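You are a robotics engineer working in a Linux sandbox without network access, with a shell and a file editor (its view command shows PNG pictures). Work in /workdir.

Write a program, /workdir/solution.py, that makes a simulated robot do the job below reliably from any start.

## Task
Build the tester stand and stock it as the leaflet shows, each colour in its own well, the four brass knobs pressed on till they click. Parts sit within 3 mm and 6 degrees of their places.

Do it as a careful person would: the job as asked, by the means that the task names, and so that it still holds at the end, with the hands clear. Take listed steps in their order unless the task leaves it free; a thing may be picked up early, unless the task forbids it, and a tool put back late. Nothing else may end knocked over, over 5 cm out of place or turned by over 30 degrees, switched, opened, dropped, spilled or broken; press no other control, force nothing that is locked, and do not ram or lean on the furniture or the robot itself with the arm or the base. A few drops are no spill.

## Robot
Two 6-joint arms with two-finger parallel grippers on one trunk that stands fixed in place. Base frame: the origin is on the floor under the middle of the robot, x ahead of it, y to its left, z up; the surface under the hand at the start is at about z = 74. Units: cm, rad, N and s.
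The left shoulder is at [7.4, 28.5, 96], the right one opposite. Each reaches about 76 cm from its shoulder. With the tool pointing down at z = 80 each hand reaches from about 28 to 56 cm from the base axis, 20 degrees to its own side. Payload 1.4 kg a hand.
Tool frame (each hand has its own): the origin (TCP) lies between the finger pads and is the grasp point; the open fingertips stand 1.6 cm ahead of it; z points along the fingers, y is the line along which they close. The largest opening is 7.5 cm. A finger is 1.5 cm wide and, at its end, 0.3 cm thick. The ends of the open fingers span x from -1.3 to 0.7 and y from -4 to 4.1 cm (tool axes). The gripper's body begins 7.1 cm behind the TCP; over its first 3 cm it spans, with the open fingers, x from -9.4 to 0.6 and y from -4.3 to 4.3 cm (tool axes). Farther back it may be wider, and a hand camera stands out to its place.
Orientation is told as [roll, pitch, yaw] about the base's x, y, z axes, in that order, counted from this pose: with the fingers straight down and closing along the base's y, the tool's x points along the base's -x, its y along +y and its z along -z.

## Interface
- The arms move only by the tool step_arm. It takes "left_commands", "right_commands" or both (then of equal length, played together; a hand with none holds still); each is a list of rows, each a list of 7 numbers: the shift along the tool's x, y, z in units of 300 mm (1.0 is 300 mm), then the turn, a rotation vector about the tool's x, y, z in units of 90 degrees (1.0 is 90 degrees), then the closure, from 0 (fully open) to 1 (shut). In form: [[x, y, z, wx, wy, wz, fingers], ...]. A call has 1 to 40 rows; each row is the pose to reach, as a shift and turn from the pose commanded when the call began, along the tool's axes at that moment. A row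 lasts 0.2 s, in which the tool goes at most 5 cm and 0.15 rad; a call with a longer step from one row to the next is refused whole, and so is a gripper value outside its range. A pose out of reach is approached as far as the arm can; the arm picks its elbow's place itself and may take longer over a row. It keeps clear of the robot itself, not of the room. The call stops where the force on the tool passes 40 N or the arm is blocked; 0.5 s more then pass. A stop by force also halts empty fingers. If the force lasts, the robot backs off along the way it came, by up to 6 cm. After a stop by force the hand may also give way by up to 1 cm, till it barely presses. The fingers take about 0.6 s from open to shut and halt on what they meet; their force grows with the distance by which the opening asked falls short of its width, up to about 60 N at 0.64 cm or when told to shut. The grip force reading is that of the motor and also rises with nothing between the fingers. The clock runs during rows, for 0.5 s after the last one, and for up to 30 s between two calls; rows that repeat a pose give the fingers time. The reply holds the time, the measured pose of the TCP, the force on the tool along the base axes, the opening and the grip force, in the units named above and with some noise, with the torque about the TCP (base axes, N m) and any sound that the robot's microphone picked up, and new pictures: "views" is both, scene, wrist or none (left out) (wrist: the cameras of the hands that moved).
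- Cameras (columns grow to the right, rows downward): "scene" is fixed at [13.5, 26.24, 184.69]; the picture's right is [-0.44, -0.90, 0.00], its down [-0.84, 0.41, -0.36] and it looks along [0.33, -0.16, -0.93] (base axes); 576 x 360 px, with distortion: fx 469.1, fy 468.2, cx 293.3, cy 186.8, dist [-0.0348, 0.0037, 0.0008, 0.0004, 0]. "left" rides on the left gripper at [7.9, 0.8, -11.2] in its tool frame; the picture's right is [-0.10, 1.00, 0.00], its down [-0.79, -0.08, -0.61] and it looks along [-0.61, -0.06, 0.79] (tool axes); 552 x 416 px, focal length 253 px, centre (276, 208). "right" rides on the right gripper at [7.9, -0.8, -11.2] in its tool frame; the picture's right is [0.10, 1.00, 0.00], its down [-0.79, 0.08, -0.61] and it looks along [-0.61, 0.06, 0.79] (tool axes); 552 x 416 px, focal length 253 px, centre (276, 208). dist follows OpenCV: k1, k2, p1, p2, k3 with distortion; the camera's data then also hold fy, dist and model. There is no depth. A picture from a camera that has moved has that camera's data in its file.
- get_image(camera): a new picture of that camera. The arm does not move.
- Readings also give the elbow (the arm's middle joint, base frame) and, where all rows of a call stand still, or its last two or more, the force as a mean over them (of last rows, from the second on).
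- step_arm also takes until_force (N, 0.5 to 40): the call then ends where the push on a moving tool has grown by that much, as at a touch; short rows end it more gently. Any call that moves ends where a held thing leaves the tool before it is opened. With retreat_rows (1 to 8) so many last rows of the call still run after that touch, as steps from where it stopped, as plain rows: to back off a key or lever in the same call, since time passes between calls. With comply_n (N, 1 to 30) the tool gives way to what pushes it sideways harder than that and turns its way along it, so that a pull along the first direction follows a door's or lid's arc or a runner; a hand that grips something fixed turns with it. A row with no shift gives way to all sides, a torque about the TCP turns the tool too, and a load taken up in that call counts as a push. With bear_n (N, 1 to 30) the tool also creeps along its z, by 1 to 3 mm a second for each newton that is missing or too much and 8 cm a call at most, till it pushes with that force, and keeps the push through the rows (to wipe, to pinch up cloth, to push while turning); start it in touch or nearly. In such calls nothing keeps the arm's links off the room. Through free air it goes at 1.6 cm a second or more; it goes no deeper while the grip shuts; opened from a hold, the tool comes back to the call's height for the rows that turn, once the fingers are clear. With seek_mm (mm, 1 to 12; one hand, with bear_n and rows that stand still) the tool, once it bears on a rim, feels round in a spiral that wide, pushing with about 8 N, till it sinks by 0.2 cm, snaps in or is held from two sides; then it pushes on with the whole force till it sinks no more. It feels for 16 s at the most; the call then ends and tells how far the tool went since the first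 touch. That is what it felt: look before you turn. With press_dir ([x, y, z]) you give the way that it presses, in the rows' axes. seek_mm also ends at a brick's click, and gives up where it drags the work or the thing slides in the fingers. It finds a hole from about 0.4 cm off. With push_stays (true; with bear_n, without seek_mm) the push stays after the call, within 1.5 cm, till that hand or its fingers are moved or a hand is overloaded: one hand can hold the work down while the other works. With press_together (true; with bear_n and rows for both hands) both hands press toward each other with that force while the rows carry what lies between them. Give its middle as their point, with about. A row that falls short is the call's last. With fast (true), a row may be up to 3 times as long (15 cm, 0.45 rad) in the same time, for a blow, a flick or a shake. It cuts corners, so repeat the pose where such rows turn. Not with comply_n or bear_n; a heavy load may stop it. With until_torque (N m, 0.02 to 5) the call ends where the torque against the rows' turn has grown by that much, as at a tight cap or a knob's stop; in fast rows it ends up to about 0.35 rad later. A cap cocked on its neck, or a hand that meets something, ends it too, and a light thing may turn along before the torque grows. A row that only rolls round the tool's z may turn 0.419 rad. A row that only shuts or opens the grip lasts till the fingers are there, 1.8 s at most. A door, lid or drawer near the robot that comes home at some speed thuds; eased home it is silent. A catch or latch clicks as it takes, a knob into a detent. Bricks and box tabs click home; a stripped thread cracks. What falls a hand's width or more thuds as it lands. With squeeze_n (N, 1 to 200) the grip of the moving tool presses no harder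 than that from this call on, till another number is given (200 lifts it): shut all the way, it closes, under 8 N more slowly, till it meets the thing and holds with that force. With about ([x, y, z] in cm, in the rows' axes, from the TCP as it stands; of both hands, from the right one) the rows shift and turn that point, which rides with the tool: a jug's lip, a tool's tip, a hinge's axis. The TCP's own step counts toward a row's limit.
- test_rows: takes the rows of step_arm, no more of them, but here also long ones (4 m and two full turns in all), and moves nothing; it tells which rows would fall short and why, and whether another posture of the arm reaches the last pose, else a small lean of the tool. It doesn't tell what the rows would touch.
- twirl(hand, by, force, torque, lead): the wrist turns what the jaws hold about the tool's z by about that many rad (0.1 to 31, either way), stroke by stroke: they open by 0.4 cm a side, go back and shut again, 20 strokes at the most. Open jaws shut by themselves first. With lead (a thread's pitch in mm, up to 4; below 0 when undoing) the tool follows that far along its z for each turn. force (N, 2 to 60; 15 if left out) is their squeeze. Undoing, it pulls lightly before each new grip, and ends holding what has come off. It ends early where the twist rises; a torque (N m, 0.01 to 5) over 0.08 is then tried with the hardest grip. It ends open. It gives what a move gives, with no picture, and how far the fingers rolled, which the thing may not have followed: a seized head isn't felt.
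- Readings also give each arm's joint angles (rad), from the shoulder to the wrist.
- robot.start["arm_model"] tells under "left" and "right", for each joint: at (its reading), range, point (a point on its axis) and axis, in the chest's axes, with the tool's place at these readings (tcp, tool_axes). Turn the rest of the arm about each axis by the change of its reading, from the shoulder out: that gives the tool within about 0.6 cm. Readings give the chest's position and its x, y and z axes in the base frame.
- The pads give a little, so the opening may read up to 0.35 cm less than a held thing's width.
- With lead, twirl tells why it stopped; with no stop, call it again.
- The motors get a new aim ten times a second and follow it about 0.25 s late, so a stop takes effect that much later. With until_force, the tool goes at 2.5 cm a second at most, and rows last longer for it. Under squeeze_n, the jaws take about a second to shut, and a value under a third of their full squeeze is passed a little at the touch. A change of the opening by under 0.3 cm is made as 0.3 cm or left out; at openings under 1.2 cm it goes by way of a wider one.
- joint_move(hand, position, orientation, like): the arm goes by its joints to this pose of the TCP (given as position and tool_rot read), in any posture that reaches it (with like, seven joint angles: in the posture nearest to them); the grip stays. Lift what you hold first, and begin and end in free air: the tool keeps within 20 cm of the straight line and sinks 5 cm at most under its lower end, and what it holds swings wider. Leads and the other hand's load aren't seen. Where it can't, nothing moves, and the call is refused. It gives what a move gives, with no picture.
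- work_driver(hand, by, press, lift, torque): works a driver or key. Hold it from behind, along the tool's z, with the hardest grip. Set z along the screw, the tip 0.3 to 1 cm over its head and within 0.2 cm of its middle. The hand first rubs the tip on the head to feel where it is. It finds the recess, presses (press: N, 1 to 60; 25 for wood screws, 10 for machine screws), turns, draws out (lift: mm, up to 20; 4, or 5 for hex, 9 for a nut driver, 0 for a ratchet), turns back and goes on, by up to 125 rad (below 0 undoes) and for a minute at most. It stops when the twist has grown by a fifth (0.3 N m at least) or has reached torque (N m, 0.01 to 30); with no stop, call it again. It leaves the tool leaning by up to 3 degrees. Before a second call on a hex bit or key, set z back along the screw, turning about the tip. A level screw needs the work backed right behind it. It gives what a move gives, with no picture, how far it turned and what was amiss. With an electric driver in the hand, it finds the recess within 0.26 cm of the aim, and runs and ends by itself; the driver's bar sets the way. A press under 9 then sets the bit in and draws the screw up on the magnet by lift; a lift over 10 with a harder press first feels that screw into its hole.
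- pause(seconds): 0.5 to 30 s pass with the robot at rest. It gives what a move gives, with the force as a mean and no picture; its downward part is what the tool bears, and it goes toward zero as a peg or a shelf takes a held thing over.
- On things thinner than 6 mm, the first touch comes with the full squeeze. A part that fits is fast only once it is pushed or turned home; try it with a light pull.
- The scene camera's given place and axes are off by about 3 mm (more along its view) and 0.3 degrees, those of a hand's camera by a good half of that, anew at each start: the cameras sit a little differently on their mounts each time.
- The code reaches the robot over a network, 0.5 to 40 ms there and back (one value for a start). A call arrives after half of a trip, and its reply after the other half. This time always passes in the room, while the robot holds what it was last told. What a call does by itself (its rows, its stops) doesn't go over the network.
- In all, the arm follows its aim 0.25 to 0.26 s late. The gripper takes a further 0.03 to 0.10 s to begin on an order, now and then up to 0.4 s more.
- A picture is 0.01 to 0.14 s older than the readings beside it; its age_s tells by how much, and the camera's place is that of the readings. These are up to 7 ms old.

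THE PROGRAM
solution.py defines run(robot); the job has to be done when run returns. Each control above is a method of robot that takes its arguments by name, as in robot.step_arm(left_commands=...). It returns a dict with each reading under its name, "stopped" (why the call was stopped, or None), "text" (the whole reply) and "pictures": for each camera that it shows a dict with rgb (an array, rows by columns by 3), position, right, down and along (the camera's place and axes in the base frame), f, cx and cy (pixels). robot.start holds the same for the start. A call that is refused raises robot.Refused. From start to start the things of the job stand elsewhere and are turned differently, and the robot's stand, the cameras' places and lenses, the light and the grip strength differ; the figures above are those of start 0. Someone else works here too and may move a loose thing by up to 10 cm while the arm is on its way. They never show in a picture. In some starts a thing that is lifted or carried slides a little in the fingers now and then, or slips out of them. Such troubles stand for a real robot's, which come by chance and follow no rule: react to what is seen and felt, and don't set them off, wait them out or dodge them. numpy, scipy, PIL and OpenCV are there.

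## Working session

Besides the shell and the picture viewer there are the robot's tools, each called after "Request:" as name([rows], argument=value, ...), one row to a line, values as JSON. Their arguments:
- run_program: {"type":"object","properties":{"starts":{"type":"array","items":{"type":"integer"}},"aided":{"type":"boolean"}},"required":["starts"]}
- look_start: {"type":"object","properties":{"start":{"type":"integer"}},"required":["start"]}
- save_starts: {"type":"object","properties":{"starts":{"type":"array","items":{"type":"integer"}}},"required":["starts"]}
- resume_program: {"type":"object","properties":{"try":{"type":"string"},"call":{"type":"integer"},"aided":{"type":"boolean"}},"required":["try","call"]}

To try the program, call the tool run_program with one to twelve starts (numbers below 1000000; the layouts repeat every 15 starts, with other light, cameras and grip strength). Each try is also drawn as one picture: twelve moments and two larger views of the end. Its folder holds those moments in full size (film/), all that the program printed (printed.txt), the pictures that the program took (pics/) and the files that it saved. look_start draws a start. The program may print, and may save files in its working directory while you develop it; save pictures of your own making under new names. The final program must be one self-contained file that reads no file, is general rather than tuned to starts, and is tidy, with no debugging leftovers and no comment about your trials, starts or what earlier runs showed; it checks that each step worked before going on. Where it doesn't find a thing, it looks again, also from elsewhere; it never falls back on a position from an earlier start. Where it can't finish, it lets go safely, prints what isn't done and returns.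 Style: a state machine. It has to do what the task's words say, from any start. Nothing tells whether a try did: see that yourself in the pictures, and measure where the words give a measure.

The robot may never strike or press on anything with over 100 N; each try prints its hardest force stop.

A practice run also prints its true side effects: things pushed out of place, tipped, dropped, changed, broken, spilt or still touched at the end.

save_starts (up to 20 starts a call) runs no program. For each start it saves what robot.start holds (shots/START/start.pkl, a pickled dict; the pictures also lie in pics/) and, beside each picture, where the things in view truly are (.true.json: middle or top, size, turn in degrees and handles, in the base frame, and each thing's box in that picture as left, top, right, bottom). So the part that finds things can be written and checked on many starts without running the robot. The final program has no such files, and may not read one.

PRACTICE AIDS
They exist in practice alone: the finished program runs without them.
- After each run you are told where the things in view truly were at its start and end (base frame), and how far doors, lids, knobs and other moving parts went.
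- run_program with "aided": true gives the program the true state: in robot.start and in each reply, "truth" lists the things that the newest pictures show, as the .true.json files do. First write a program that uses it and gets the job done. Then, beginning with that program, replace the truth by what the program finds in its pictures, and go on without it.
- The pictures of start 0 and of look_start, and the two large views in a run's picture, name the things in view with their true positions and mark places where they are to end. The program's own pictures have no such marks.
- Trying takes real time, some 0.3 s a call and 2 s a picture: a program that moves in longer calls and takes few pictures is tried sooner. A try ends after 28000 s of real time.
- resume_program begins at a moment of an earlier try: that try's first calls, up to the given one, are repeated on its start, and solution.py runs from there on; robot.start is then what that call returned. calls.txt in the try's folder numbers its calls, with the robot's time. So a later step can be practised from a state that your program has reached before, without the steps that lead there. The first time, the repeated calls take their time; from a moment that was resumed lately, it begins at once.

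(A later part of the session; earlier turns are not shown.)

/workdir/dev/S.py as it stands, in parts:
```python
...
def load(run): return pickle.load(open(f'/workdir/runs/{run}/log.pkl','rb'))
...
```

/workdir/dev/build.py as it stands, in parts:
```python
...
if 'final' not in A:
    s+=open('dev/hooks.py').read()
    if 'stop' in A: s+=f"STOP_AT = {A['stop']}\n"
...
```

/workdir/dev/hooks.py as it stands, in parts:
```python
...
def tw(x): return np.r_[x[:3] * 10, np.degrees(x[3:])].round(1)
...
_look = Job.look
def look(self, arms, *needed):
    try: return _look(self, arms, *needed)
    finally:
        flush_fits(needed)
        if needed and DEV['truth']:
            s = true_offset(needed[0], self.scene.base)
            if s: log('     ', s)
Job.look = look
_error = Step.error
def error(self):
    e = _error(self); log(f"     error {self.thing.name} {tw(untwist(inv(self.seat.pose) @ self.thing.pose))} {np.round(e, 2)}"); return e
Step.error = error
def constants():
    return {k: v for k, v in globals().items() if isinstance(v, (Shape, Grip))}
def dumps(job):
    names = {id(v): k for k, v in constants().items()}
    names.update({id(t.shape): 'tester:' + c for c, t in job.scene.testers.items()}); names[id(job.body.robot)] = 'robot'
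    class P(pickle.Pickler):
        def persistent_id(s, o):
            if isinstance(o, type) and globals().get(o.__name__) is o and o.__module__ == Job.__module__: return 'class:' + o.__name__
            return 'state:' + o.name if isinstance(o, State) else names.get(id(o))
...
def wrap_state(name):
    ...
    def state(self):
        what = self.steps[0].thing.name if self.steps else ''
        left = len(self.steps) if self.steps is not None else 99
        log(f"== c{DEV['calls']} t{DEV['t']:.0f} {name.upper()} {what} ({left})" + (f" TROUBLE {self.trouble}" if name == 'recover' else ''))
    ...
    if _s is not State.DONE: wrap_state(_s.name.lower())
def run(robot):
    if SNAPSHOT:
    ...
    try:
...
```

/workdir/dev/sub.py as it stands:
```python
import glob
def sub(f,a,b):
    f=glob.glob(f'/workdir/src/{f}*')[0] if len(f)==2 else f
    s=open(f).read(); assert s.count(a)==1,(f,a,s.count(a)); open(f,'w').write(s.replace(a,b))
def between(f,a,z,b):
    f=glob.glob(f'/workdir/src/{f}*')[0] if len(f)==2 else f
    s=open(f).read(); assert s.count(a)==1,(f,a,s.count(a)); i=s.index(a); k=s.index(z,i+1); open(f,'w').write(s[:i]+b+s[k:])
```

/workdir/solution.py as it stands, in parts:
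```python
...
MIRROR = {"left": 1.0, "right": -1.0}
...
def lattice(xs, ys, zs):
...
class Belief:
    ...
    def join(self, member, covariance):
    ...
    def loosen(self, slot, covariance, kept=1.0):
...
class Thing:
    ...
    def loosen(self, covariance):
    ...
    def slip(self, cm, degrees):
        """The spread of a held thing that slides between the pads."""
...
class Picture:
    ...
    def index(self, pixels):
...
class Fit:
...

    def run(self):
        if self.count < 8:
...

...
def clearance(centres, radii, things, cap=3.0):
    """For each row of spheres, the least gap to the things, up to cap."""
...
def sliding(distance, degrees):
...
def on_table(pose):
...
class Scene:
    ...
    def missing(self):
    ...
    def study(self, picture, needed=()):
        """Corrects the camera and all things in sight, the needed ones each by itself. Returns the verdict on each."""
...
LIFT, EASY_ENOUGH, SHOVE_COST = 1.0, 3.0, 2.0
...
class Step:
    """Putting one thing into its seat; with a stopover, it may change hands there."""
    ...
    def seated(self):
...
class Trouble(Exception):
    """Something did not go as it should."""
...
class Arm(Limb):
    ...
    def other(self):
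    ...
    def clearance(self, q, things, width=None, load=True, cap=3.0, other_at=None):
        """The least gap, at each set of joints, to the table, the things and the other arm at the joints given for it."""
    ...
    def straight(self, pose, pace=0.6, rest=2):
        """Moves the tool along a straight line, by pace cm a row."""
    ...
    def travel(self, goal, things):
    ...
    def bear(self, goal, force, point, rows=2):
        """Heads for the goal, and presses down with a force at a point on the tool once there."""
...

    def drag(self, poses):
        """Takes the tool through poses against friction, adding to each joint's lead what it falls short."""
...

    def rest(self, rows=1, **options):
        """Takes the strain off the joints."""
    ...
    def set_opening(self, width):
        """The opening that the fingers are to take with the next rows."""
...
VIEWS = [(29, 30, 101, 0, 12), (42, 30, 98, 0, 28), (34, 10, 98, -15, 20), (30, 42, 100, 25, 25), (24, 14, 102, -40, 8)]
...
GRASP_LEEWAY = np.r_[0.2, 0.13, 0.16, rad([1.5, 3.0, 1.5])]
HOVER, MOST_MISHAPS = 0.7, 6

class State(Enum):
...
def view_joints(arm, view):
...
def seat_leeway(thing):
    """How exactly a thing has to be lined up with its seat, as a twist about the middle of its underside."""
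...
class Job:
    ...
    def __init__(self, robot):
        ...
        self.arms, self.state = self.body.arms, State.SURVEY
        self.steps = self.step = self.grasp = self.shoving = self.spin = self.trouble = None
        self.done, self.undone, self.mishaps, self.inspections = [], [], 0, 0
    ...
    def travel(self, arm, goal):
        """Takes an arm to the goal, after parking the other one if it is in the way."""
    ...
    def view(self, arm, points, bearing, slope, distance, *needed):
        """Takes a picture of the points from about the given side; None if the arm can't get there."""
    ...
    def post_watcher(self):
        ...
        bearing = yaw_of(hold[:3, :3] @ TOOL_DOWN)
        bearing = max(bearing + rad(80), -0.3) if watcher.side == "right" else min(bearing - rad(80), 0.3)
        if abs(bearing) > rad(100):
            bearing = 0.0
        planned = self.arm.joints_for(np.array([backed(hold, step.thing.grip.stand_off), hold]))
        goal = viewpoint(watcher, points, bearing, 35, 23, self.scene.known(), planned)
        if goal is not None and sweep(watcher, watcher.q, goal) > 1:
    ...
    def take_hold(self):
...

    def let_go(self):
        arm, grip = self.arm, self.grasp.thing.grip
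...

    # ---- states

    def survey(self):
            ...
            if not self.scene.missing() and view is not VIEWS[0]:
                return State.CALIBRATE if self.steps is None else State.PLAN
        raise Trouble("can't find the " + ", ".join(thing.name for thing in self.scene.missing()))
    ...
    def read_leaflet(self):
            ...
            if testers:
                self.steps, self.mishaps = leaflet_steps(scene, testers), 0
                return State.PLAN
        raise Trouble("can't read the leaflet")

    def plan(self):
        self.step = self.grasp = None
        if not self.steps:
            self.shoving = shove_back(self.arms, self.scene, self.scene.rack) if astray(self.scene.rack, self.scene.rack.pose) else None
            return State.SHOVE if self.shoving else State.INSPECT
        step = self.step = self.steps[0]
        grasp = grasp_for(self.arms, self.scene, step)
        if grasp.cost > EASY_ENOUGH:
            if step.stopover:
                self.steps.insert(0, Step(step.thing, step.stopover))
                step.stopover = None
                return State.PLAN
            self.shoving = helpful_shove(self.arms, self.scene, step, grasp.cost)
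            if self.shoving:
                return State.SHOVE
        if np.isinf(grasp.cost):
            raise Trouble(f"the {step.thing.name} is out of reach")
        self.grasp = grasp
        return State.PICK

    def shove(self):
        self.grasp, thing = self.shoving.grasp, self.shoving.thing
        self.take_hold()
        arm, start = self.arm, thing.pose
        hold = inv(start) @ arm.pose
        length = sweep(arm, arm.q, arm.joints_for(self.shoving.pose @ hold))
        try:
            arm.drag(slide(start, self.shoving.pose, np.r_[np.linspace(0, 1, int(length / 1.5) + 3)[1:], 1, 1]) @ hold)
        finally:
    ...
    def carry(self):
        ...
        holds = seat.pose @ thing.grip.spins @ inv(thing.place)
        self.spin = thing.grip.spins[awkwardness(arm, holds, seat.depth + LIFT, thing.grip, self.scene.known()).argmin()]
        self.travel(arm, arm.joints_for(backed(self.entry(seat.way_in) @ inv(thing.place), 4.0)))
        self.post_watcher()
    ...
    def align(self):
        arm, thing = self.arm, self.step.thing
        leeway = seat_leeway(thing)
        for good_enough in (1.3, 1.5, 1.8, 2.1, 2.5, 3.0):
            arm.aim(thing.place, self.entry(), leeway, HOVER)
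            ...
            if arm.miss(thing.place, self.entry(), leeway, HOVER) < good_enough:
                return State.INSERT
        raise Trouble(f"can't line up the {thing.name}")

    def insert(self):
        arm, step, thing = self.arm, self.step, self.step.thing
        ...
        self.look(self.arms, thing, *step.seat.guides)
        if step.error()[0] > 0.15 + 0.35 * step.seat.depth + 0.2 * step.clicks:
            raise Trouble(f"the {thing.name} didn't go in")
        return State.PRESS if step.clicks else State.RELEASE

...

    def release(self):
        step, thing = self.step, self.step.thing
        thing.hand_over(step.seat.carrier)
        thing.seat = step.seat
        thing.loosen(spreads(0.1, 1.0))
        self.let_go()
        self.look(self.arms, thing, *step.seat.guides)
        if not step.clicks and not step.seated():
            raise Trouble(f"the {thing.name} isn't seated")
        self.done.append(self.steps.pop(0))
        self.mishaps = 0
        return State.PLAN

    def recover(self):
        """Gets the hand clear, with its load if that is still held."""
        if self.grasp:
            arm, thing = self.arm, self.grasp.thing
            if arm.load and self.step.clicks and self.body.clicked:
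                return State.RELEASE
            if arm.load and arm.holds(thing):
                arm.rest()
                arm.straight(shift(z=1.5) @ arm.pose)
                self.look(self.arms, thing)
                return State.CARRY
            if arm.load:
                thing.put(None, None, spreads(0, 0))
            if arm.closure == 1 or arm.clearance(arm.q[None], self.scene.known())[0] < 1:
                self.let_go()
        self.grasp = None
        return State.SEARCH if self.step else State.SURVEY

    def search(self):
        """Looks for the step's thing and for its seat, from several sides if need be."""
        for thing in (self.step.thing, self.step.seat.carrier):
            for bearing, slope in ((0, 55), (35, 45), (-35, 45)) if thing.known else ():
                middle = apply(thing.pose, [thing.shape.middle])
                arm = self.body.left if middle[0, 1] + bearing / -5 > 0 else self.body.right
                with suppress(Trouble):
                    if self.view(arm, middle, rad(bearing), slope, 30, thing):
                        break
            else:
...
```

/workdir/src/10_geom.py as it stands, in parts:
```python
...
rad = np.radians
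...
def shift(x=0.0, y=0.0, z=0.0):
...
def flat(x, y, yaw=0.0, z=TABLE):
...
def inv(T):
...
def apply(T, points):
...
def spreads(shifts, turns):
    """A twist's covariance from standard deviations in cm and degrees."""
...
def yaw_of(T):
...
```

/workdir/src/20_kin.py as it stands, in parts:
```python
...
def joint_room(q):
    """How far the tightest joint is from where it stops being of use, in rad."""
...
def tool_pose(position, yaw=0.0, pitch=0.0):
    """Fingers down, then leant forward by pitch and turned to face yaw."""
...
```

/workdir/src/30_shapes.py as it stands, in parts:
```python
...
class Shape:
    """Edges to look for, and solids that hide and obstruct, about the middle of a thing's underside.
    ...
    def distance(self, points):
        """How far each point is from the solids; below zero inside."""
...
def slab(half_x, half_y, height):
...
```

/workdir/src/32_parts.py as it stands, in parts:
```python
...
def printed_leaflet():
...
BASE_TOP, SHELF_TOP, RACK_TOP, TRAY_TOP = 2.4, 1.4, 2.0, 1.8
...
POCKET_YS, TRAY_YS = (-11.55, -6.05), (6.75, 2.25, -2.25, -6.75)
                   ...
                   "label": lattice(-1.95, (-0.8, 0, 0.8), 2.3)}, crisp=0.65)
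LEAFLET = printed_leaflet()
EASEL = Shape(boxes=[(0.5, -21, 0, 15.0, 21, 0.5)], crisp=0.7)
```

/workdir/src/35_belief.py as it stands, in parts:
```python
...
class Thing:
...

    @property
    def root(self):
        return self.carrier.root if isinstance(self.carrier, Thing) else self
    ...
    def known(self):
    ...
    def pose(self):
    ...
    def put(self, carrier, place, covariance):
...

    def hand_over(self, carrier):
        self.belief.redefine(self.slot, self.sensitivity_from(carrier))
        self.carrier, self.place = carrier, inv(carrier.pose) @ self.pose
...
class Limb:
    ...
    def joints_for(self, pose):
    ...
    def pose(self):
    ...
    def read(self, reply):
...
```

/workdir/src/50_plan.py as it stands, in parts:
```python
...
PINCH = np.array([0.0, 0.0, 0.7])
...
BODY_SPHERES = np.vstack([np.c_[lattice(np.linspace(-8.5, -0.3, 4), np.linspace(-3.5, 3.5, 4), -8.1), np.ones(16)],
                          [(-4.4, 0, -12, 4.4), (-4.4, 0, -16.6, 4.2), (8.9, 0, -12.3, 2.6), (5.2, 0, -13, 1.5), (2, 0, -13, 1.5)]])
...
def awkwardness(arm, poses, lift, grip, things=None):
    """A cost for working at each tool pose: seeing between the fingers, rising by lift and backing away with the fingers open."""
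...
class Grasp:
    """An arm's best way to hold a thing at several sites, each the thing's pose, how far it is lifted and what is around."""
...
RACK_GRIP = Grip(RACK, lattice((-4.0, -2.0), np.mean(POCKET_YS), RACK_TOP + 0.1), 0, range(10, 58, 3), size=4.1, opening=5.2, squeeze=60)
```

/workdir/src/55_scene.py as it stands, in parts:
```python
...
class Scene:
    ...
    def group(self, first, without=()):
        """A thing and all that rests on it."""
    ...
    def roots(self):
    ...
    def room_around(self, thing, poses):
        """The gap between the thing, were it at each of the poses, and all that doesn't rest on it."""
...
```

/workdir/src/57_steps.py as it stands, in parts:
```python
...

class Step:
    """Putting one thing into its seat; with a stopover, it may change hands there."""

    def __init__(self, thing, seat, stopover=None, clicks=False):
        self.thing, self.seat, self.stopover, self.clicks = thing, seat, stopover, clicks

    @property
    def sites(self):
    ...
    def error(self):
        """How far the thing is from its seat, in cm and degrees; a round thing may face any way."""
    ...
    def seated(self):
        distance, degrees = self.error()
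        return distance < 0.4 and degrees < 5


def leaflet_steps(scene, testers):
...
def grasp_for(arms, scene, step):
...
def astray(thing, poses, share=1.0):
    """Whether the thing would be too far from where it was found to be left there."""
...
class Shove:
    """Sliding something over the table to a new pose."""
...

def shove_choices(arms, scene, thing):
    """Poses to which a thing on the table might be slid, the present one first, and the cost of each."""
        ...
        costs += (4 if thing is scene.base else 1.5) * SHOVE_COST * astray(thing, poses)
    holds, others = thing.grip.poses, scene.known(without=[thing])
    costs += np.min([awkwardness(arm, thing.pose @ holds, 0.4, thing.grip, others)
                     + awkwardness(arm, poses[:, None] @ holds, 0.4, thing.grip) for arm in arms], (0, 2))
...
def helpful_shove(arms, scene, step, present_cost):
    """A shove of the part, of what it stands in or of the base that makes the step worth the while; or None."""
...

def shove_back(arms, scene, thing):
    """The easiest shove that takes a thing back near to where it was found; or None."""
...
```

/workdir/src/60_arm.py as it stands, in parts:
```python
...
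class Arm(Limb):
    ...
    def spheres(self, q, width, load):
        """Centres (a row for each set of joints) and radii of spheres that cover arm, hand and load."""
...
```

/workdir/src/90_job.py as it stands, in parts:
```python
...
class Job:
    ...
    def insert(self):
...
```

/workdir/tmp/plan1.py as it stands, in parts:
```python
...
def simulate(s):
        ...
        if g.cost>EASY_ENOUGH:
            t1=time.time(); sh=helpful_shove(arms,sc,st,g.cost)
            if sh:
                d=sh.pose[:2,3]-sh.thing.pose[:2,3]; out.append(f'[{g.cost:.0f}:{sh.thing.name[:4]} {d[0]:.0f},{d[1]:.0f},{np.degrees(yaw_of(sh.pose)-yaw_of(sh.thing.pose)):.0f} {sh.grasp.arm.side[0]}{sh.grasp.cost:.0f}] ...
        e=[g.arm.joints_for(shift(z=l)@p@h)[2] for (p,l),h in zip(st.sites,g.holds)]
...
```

View /workdir/tmp/m.png

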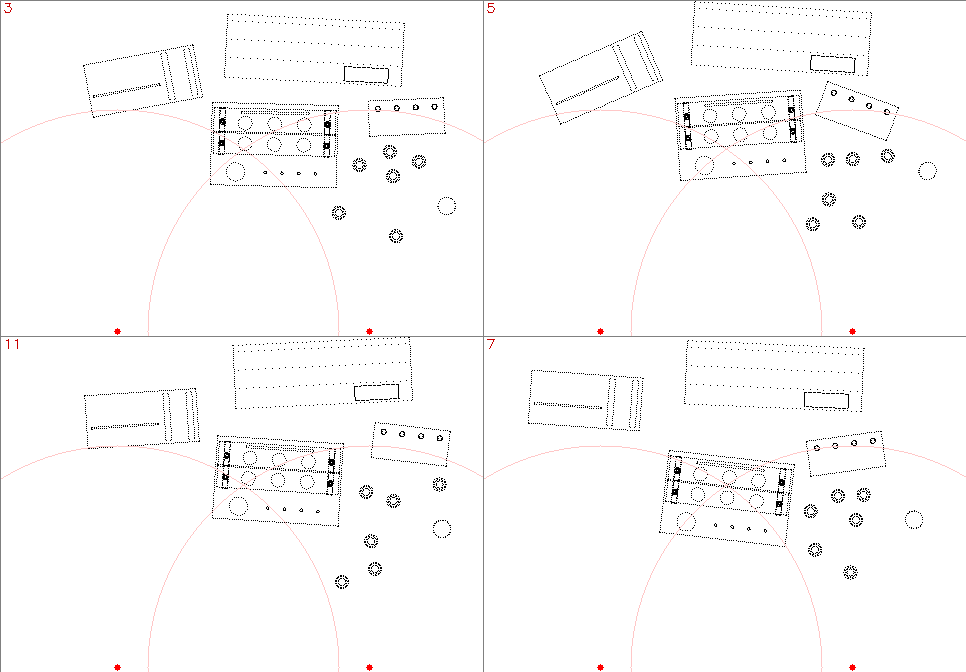

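```bash
cd /workdir && cat > tmp/a7.py <<'E'
exec(open('tmp/world.py').read())
body,sc=world(3); arms=body.arms
for t in sc.roots(): t.home=t.pose
S=leaflet_steps(sc,list(sc.testers.values()))
for st in S[:8]: st.thing.carrier,st.thing.place,st.thing.seat=st.seat.carrier,st.seat.place,st.seat
b=sc.base; b.place=flat(b.pose[0,3]-3.8,b.pose[1,3]+1.5,yaw_of(b.pose)+rad(14))
st=S[8]; rack=sc.rack
P,c=shove_choices(arms,sc,rack); print('  choices',len(P), 'room now',sc.room_around(rack,rack.pose[None]))
home=rack.place; L=[]
for p,cc in zip(P,c):
    rack.place=p; g=grasp_for(arms,sc,st).cost; g0=Grasp(body.left,sc.board,[(sc.board.pose,2.6,None),(st.seat.pose,2.1,None)]).cost; rack.place=home
    L.append((round(g0+cc,1),round(g,1),round(cc,1),round(Shove(arms,sc,rack,p).grasp.cost,1),tw(np.r_[(p-home)[:3,3],0,0,yaw_of(p)-yaw_of(home)])))
for l in sorted(L,key=lambda l:l[0])[:12]: print('   ',*l)
print('best true'); 
for l in sorted(L,key=lambda l:l[1]+l[2]+l[3])[:6]: print('   ',*l)
print(helpful_shove(arms,sc,st,np.inf))
E
python3 tmp/a7.py
```

```text
  choices 1 room now [3.]
    inf inf 0.0 inf [ 0.  0. -0.  0.  0.  0.]
best true
    inf inf 0.0 inf [ 0.  0. -0.  0.  0.  0.]
None
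```

```bash
cd /workdir && cat > tmp/a8.py <<'E'
exec(open('tmp/world.py').read())
body,sc=world(3); arms=body.arms
S=leaflet_steps(sc,list(sc.testers.values()))
for st in S[:8]: st.thing.carrier,st.thing.place,st.thing.seat=st.seat.carrier,st.seat.place,st.seat
b=sc.base; b.place=flat(b.pose[0,3]-3.8,b.pose[1,3]+1.5,yaw_of(b.pose)+rad(14))
a=body.left; rack=sc.rack
for h in RACK_GRIP.poses[::3]:
    T=rack.pose@h; q=a.joints_for(T)
    cen,r=a.spheres(q[None],5.2,False)
    g=[( (t.shape.distance(apply(inv(t.pose),cen[0]))-r),t.name) for t in sc.known(without=[rack])]
    d,n=min(g,key=lambda g:g[0].min())
    print(apply(h,PINCH),'pitch %.0f'%np.degrees(np.arccos(-h[2,2])),'room %.2f'%joint_room(q),n,'%.1f'%d.min(),apply(inv(T),cen[0][d.argmin()]), awkwardness(a,T[None],.4,RACK_GRIP))
E
python3 tmp/a8.py
```

```text
[-4.  -8.8  2.1] pitch 10 room -1.17 knob 15.9 [  8.72   1.35 -29.91] [inf]
[-4.  -8.8  2.1] pitch 19 room -0.57 name board 4.0 [ -6.66   1.21 -10.31] [inf]
[-4.  -8.8  2.1] pitch 28 room 0.22 slotted shelf -0.3 [  8.9   0.  -12.3] [2.52]
[-4.  -8.8  2.1] pitch 37 room 0.65 slotted shelf 0.7 [  5.2   0.  -13. ] [0.07]
[-4.  -8.8  2.1] pitch 46 room 0.91 base 0.3 [  8.9   0.  -12.3] [0.08]
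[-4.  -8.8  2.1] pitch 55 room 0.94 base -0.8 [  8.9   0.  -12.3] [0.11]
[-2.  -8.8  2.1] pitch 16 room -1.07 knob 14.6 [  5.66   0.71 -29.15] [inf]
[-2.  -8.8  2.1] pitch 25 room -0.48 name board 2.5 [ -5.27   2.99 -10.89] [inf]
[-2.  -8.8  2.1] pitch 34 room 0.31 slotted shelf 0.3 [  8.9   0.  -12.3] [1.47]
[-2.  -8.8  2.1] pitch 43 room 0.69 base 1.0 [  8.9   0.  -12.3] [0.07]
[-2.  -8.8  2.1] pitch 52 room 0.93 base -0.8 [  8.9   0.  -12.3] [0.09]
```

```bash
cd /workdir && cat > tmp/e2.py <<'E'
import sys; sys.path.insert(0,'dev')
from sub import *
# ---- steps
between('57','class Step:','    @property\n    def sites','''class Step:
    """Putting one thing into its seat. With a stopover it may change hands there; an interim step only parks it."""

    def __init__(self, thing, seat, stopover=None, clicks=False, interim=False):
        self.thing, self.seat, self.stopover, self.clicks, self.interim = thing, seat, stopover, clicks, interim

''')
sub('57','''        distance, degrees = self.error()
        return distance < 0.4 and degrees < 5
''','''        if not (self.thing.known and self.seat.carrier.known):
            return False
        distance, degrees = self.error()
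        return distance < 0.35 + 0.15 * self.clicks and degrees < 5.5
''')
sub('57','''def shove_choices(arms, scene, thing):''','''def crowding(scene, poses):
    """A cost for the base at each pose: the finished stand would be in the way of a hand that has yet to pull the rack."""
    rack = scene.rack
    if len(scene.group(rack)) == 1 and not astray(rack, rack.pose):
        return np.zeros(len(poses))
    hold = rack.pose @ tool_pose((-2, np.mean(POCKET_YS), RACK_TOP), 0, rad(42))
    pulls = (0, 0 if rack.shoved else -3)
    centres = apply(inv(poses), np.vstack([apply(shift(x) @ hold, BODY_SPHERES[:, :3]) for x in pulls]))
    gaps = STAND.distance(centres.reshape(-1, 3)).reshape(len(poses), len(pulls), -1) - BODY_SPHERES[:, 3]
    return 3 * np.clip(1 - gaps.min((1, 2)) / 2.0, 0, 2)


def shove_choices(arms, scene, thing):''')
sub('57','''    holds, others = thing.grip.poses, scene.known(without=[thing])
''','''    if thing is scene.base:
        costs += crowding(scene, poses)
    holds, others = thing.grip.poses, scene.known(without=[thing])
''')
sub('57','''def shove_back(arms, scene, thing):''','''def clearing_shove(arms, scene):
    """A shove of the base that makes room for a hand at the rack; or None."""
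    poses, costs = shove_choices(arms, scene, scene.base)
    crowded = crowding(scene, poses)
    for i in sorted(np.flatnonzero(crowded < crowded[0] - 1), key=costs.__getitem__)[:20]:
        shove = Shove(arms, scene, scene.base, poses[i])
        if shove.grasp.cost < 6:
            return shove
    return None


def shove_back(arms, scene, thing):''')
sub('32','''LEAFLET = printed_leaflet()''','''STAND = Shape(boxes=[slab(9.8, 15.0, BASE_TOP), (-2.5, -14.5, 0, 8.6, 14.5, 8.5), (2.9, -14.5, 0, 8.6, 14.5, 13.0)])
LEAFLET = printed_leaflet()''')
sub('35','''    def hand_over(self, carrier):
        self.belief''','''    def forget(self):
        self.seat = None
        self.put(None, None, spreads(0, 0))

    def hand_over(self, carrier):
        self.belief''')
sub('tmp/plan1.py',"sh=helpful_shove(arms,sc,st,g.cost)","sh=helpful_shove(arms,sc,st,g.cost) or np.isinf(g.cost) and clearing_shove(arms,sc)")
sub('tmp/plan1.py',"sh.thing.place=sh.pose; continue","sh.thing.place=sh.pose; sh.thing.shoved=True; continue")
sub('tmp/plan1.py',"        n+=1\n","""        n+=1
        if len(sc.group(sc.rack))==1 and astray(sc.rack,sc.rack.pose):
            sh=shove_back(arms,sc,sc.rack) or clearing_shove(arms,sc)
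            out.append(f'[back {sh and sh.thing.name} {sh and round(sh.grasp.cost)}]')
            if sh: sh.thing.place=sh.pose; continue
""")
E
python3 tmp/e2.py; (python3 tmp/plan1.py 0 1 2 3 4 5 > tmp/p1.txt &  python3 tmp/plan1.py 6 7 8 9 10 11 > tmp/p2.txt; wait); cat tmp/p1.txt tmp/p2.txt
```

```text
0 sidL2.2@50(1.48,2.11) plaL1.7@25(2.31,0.87) [inf:base -4,2,14 l0] [inf:rack -2,0,24 l4] base 4.1/14 7s
1 sidL2.2@50(1.74,1.75) plaL3.5@45(2.55,0.88) [inf:base -4,0,24 r0] [inf:rack -2,0,38 l1] namL1.6@50(1.08,0.95) [back rack 1] base 3.8/24 7s
2 sidL2.2@50(1.73,2.28) [inf:plai 2,-2,24 l0] sloL2.3@30(1.34,0.82) [inf:rack -2,2,24 l1] namL1.9@50(1.14,0.93) base 0.0/0 6s
3 sidL2.3@50(1.42,1.86) [inf:base -4,0,6 l0] sloL2.1@45(1.54,0.91) [inf:rack -2,4,14 l1] namL3.0@65(1.08,0.98) base 3.8/6 7s
4 sidL3.3@65(0.73,2.06) sidL2.5@50(0.99,2.01) plaL3.0@30(1.82,0.89) [7:base -4,0,24 r0] [inf:rack -4,0,14 l2] base 3.8/24 6s
5 sidL2.3@50(1.25,1.89) plaR1.1@40(1.45,0.94) [9:base -4,-2,6 l0] sloL2.8@45(1.36,0.95) [inf:rack -2,0,6 l4] namL2.7@60(1.10,1.01) base 4.1/6 6s
6 sidL1.6@35(0.83,1.65) plaL0.9@15(2.28,0.91) sloL1.8@35(1.36,0.83) [inf:rack -2,4,24 l1] namL2.3@55(1.15,0.93) base 0.0/-0 6s
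7 sidL2.1@50(1.43,2.20) plaL2.1@10(1.74,1.22) [inf:slot -2,-2,24 l1] sloL2.8@45(1.13,0.81) [inf:rack -6,2,38 l1] [6:base -4,0,6 l0] [back rack 1] base 3.8/6 6s
8 sidL2.3@50(1.55,1.97) [4:base -4,2,6 r0] sloL1.2@35(1.50,0.94) [inf:rack -2,2,14 l3] base 4.1/6 5s
9 sidL2.2@50(1.63,2.15) plaR3.0@45(0.69,1.69) sloL2.3@45(1.42,0.90) [inf:rack -2,0,24 l2] namL3.6@65(1.06,0.86) base 0.0/-0 6s
10 sidL2.2@50(1.09,2.07) [inf:base -4,2,24 l0] sloL3.1@25(0.77,0.92) [inf:rack -4,-2,24 l2] namL3.6@65(0.78,1.63) base 4.1/24 7s
11 sidL2.2@50(1.54,1.82) [inf:base -4,2,14 l0] sloL1.7@40(1.53,0.95) [inf:rack -2,4,24 l5] namL2.1@55(1.14,0.93) base 4.1/14 7s
```

```bash
cd /workdir && cat > tmp/e3.py <<'E'
import sys; sys.path.insert(0,'dev')
from sub import *
sub('90','HOVER, MOST_MISHAPS = 0.7, 6','''WATCH_ANGLES = [(80, 35), (60, 22), (95, 24)]
HOVER, MOST_MISHAPS, REGRASP_EVERY, MOST_SHOVES = 0.7, 10, 4, 6''')
between('90','        self.steps = self.step = self.grasp','    def run(self):','''        self.asked, self.steps = [], []
        self.step = self.grasp = self.shoving = self.origin = self.spin = self.trouble = None
        self.mishaps = self.shoves = self.inspections = 0

''')
sub('90','''    def look(self, arms, *needed):
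        """Each needed thing has to be seen or, if it is hidden, held or resting on something that is seen."""
        pictures = self.body.pictures(*arms)
        verdicts = [self.scene.study(picture, needed) for picture in pictures]
        for thing in needed:
            own, roots = ([verdict.get(t) for verdict in verdicts] for t in (thing, thing.root))
            if not any(own) and (False in own or not any(roots) and thing.carrier not in self.arms):
                raise Trouble(f"the {thing.name} isn't to be seen")
        return pictures
''','''    def look(self, arms, *needed):
        """Each needed thing has to be seen or, if it is hidden, held or resting on something that is seen."""
        pictures = self.body.pictures(*arms)
        verdicts = [self.scene.study(picture, needed) for picture in pictures]
        for thing in needed:
            own, roots = ([verdict.get(t) for verdict in verdicts] for t in (thing, thing.root))
            if not any(own) and (False in own or not any(roots) and thing.carrier not in self.arms):
                raise Trouble(f"the {thing.name} isn't to be seen")
        return pictures

    def look_for(self, thing):
        """Looks at where a thing should be, from several sides if need be; True if it is there."""
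        for bearing, slope in ((0, 50), (35, 42), (-35, 42)):
            middle = apply(thing.pose, [thing.shape.middle])
            arm = self.body.left if middle[0, 1] > bearing / 5 else self.body.right
            with suppress(Trouble):
                if self.view(arm, middle, rad(bearing), slope, 28, thing):
                    return True
        return False
''')
sub('90','''        bearing = max(bearing + rad(80), -0.3) if watcher.side == "right" else min(bearing - rad(80), 0.3)
''','''        aside, slope = WATCH_ANGLES[self.mishaps % len(WATCH_ANGLES)]
        bearing = max(bearing + rad(aside), -0.3) if watcher.side == "right" else min(bearing - rad(aside), 0.3)
''')
sub('90','points, bearing, 35, 23,','points, bearing, slope, 23,')
sub('90','''    def let_go(self):''','''    def load_height(self):
        """How high the lowest corner of the held thing is over the mouth of its seat."""
        thing, seat = self.step.thing, self.step.seat
        x, y, _ = thing.shape.high
        return apply(thing.pose, lattice((-x, x), (-y, y), 0))[:, 2].min() - seat.pose[2, 3] - seat.depth

    def put_back(self):
        """Makes it the next step to return the held thing to where it was taken from."""
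        self.step = Step(self.step.thing, self.origin, interim=True)
        self.steps.insert(0, self.step)

    def let_go(self):''')
sub('90','State.CALIBRATE if self.steps is None else State.PLAN','State.PLAN if self.asked else State.CALIBRATE')
sub('90','''                self.steps, self.mishaps = leaflet_steps(scene, testers), 0
''','''                self.asked = leaflet_steps(scene, testers)
                self.steps, self.mishaps = list(self.asked), 0
''')
between('90','    def plan(self):','    def shove(self):','''    def plan(self):
        arms, scene = self.arms, self.scene
        self.step = self.grasp = None
        may_shove = self.shoves < MOST_SHOVES
        if may_shove and len(scene.group(scene.rack)) == 1 and astray(scene.rack, scene.rack.pose):
            self.shoving = shove_back(arms, scene, scene.rack) or clearing_shove(arms, scene)
            if self.shoving:
                return State.SHOVE
        if not self.steps:
            return State.INSPECT
        step = self.step = self.steps[0]
        if step.seated():
            return self.step_done()
        grasp = grasp_for(arms, scene, step)
        if grasp.cost > EASY_ENOUGH and step.stopover:
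            self.steps.insert(0, Step(step.thing, step.stopover, interim=True))
            step.stopover = None
            return State.PLAN
        if grasp.cost > EASY_ENOUGH and may_shove:
            self.shoving = helpful_shove(arms, scene, step, grasp.cost) or np.isinf(grasp.cost) and clearing_shove(arms, scene)
            if self.shoving:
                return State.SHOVE
        if np.isinf(grasp.cost):
            raise Trouble(f"the {step.thing.name} is out of reach")
        self.grasp = grasp
        return State.PICK

''')
sub('90','''        self.grasp, thing = self.shoving.grasp, self.shoving.thing
        self.take_hold()
        arm, start = self.arm, thing.pose
''','''        self.grasp, thing = self.shoving.grasp, self.shoving.thing
        self.shoves += 1
        self.take_hold()
        arm, start, thing.shoved = self.arm, thing.pose, True
''')
sub('90','''    # ---- states
''','''    def step_done(self):
        if not self.steps.pop(0).interim:
            self.mishaps = self.shoves = 0
        return State.PLAN

    # ---- states
''')
sub('90','''        self.spin = thing.grip.spins[awkwardness(arm, holds, seat.depth + LIFT, thing.grip, self.scene.known()).argmin()]
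''','''        costs = awkwardness(arm, holds, seat.depth + LIFT, thing.grip, self.scene.known())
        if costs.min() > self.grasp.cost + 6 and not self.step.interim:
            self.mishaps += 1
            self.put_back()
            return State.CARRY
        self.spin = thing.grip.spins[costs.argmin()]
''')
sub('90','''        leeway = seat_leeway(thing)
        for good''','''        leeway = seat_leeway(thing) * (1 if self.step.seat.depth else 2.5)
        for good''')
sub('90','''                return State.INSERT
        raise''','''                return State.INSERT
            if self.load_height() < -0.1:
                break
        raise''')
between('90','        if step.error()[0] > 0.15','        return State.PRESS if','''        if step.seat.depth and step.error()[0] > 0.15 + 0.35 * step.seat.depth + 0.2 * step.clicks:
            thing.loosen(thing.slip(0.15, 3))
            raise Trouble(f"the {thing.name} didn't go in")
''')
between('90','    def release(self):','def run(robot)','''    def release(self):
        step, thing = self.step, self.step.thing
        if step.seat.carrier:
            thing.hand_over(step.seat.carrier)
            thing.loosen(spreads(0.1, 1.0))
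        else:
            thing.put(None, on_table(thing.pose), sliding(0.5, 2))
        thing.seat = step.seat.carrier and step.seat
        self.let_go()
        self.look(self.arms, thing, *step.seat.guides)
        if not (step.clicks or step.interim or step.seated()):
            raise Trouble(f"the {thing.name} isn't seated")
        return self.step_done()

    def recover(self):
        """Gets the hand clear. A load that is still held is tried again or, now and then, put back to be grasped anew."""
        if self.grasp:
            arm, thing = self.arm, self.grasp.thing
            if arm.load and self.step.clicks and self.body.clicked:
                return State.RELEASE
            if arm.load and arm.holds(thing):
                arm.rest()
                with suppress(NoWay):
                    arm.straight(shift(z=np.clip(1.2 - self.load_height(), 0.5, 3.5)) @ arm.pose, pace=0.4)
                if self.mishaps % REGRASP_EVERY == 0 and not self.step.interim:
                    self.put_back()
                self.look(self.arms, thing)
                return State.CARRY
            if arm.load:
                thing.forget()
                self.steps = [step for step in self.steps if not step.interim]
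            if arm.closure == 1 or arm.clearance(arm.q[None], self.scene.known())[0] < 1:
                self.let_go()
        self.grasp = None
        return State.SEARCH if self.step else State.SURVEY

    def search(self):
        """Looks for the step's thing and its seat; what isn't where it should be is sought all over the table."""
        wanted = [self.step.thing, *self.step.seat.guides]
        for thing in dict.fromkeys([t.root for t in wanted] + wanted):
            if thing.known and not self.look_for(thing):
                thing.forget()
        return State.SURVEY if self.scene.missing() else State.PLAN

    def give_up(self):
        """Drops the step and, if they rest on it, the later ones. A load is put back or, failing that, set down where it is."""
        print(f"Giving up: {self.trouble}.")
        scene, step = self.scene, self.step
        self.mishaps = self.shoves = 0
        if step is None:
            return State.FINISH
        vital = step.thing in (*scene.panels, scene.lower, scene.upper)
        self.steps = [other for other in self.steps if other.thing is not step.thing and not vital]
        if self.grasp and self.arm.load:
            if not step.interim:
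                self.put_back()
                return State.CARRY
            with suppress(Trouble):
                self.arm.set_down()
            step.thing.put(None, step.thing.pose, sliding(1, 5))
            self.let_go()
        return State.PLAN if scene.base.known and scene.rack.known else State.FINISH

    def inspect(self):
        """Looks the stand over from both sides. A loose part that has left its seat is placed once more."""
        scene, self.inspections = self.scene, self.inspections + 1
        loose = [step for step in self.asked[self.asked.index(next(s for s in self.asked if s.thing is scene.board)):] if step.seated()]
        seen = set()
        for arm in self.arms:
            side = MIRROR[arm.side]
            picture = self.view(arm, apply(scene.base.pose, [(0, 5 * side, 10)]), yaw_of(scene.base.pose) - side * rad(25), 30, 32)
            verdicts = scene.study(picture, [step.thing for step in loose]) if picture else {}
            seen |= {step for step in loose if verdicts.get(step.thing) is not False}
        for step in loose:
            if step not in seen and not self.look_for(step.thing):
                step.thing.forget()
        if self.inspections < 2:
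            self.steps = [step for step in loose if not step.seated()]
        if not self.steps:
            return State.FINISH
        return State.SURVEY if scene.missing() else State.PLAN

    def finish(self):
        for arm in self.arms:
            with suppress(Trouble):
                arm.set_opening(7.5)
                self.travel(arm, view_joints(arm, VIEWS[0]))
        undone = [f"the {step.thing.name}" for step in self.asked if not step.seated()] if self.asked else ["the whole stand"]
        if self.scene.rack.known and astray(self.scene.rack, self.scene.rack.pose, 1.15):
            undone.append("putting back the rack")
        print("Not done: " + ", ".join(undone) + "." if undone else "The stand is built and stocked.")
        return State.DONE


''')
sub('60','''    def drag(self, poses):''','''    def set_down(self):
        """Lowers the load until something bears it."""
        for _ in range(60):
            before, point = self.pose[2, 3], (self.pose @ self.load.place)[:3, 3]
            self.bear(self.joints_for(shift(z=-0.6) @ self.pose), 1.0, point, rows=3)
            if before - self.pose[2, 3] < 0.1:
                break

    def drag(self, poses):''')
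sub('dev/hooks.py',"left = len(self.steps) if self.steps is not None else 99","left = len(self.steps) if self.asked else 99")
E
python3 tmp/e3.py && python3 dev/build.py && python3 -c "
import re
s=open('/workdir/solution.py').read()
print([m for m in re.findall(r'self\.(?:done|undone)\b',s)])"
```

```text
2200 lines
[]
```

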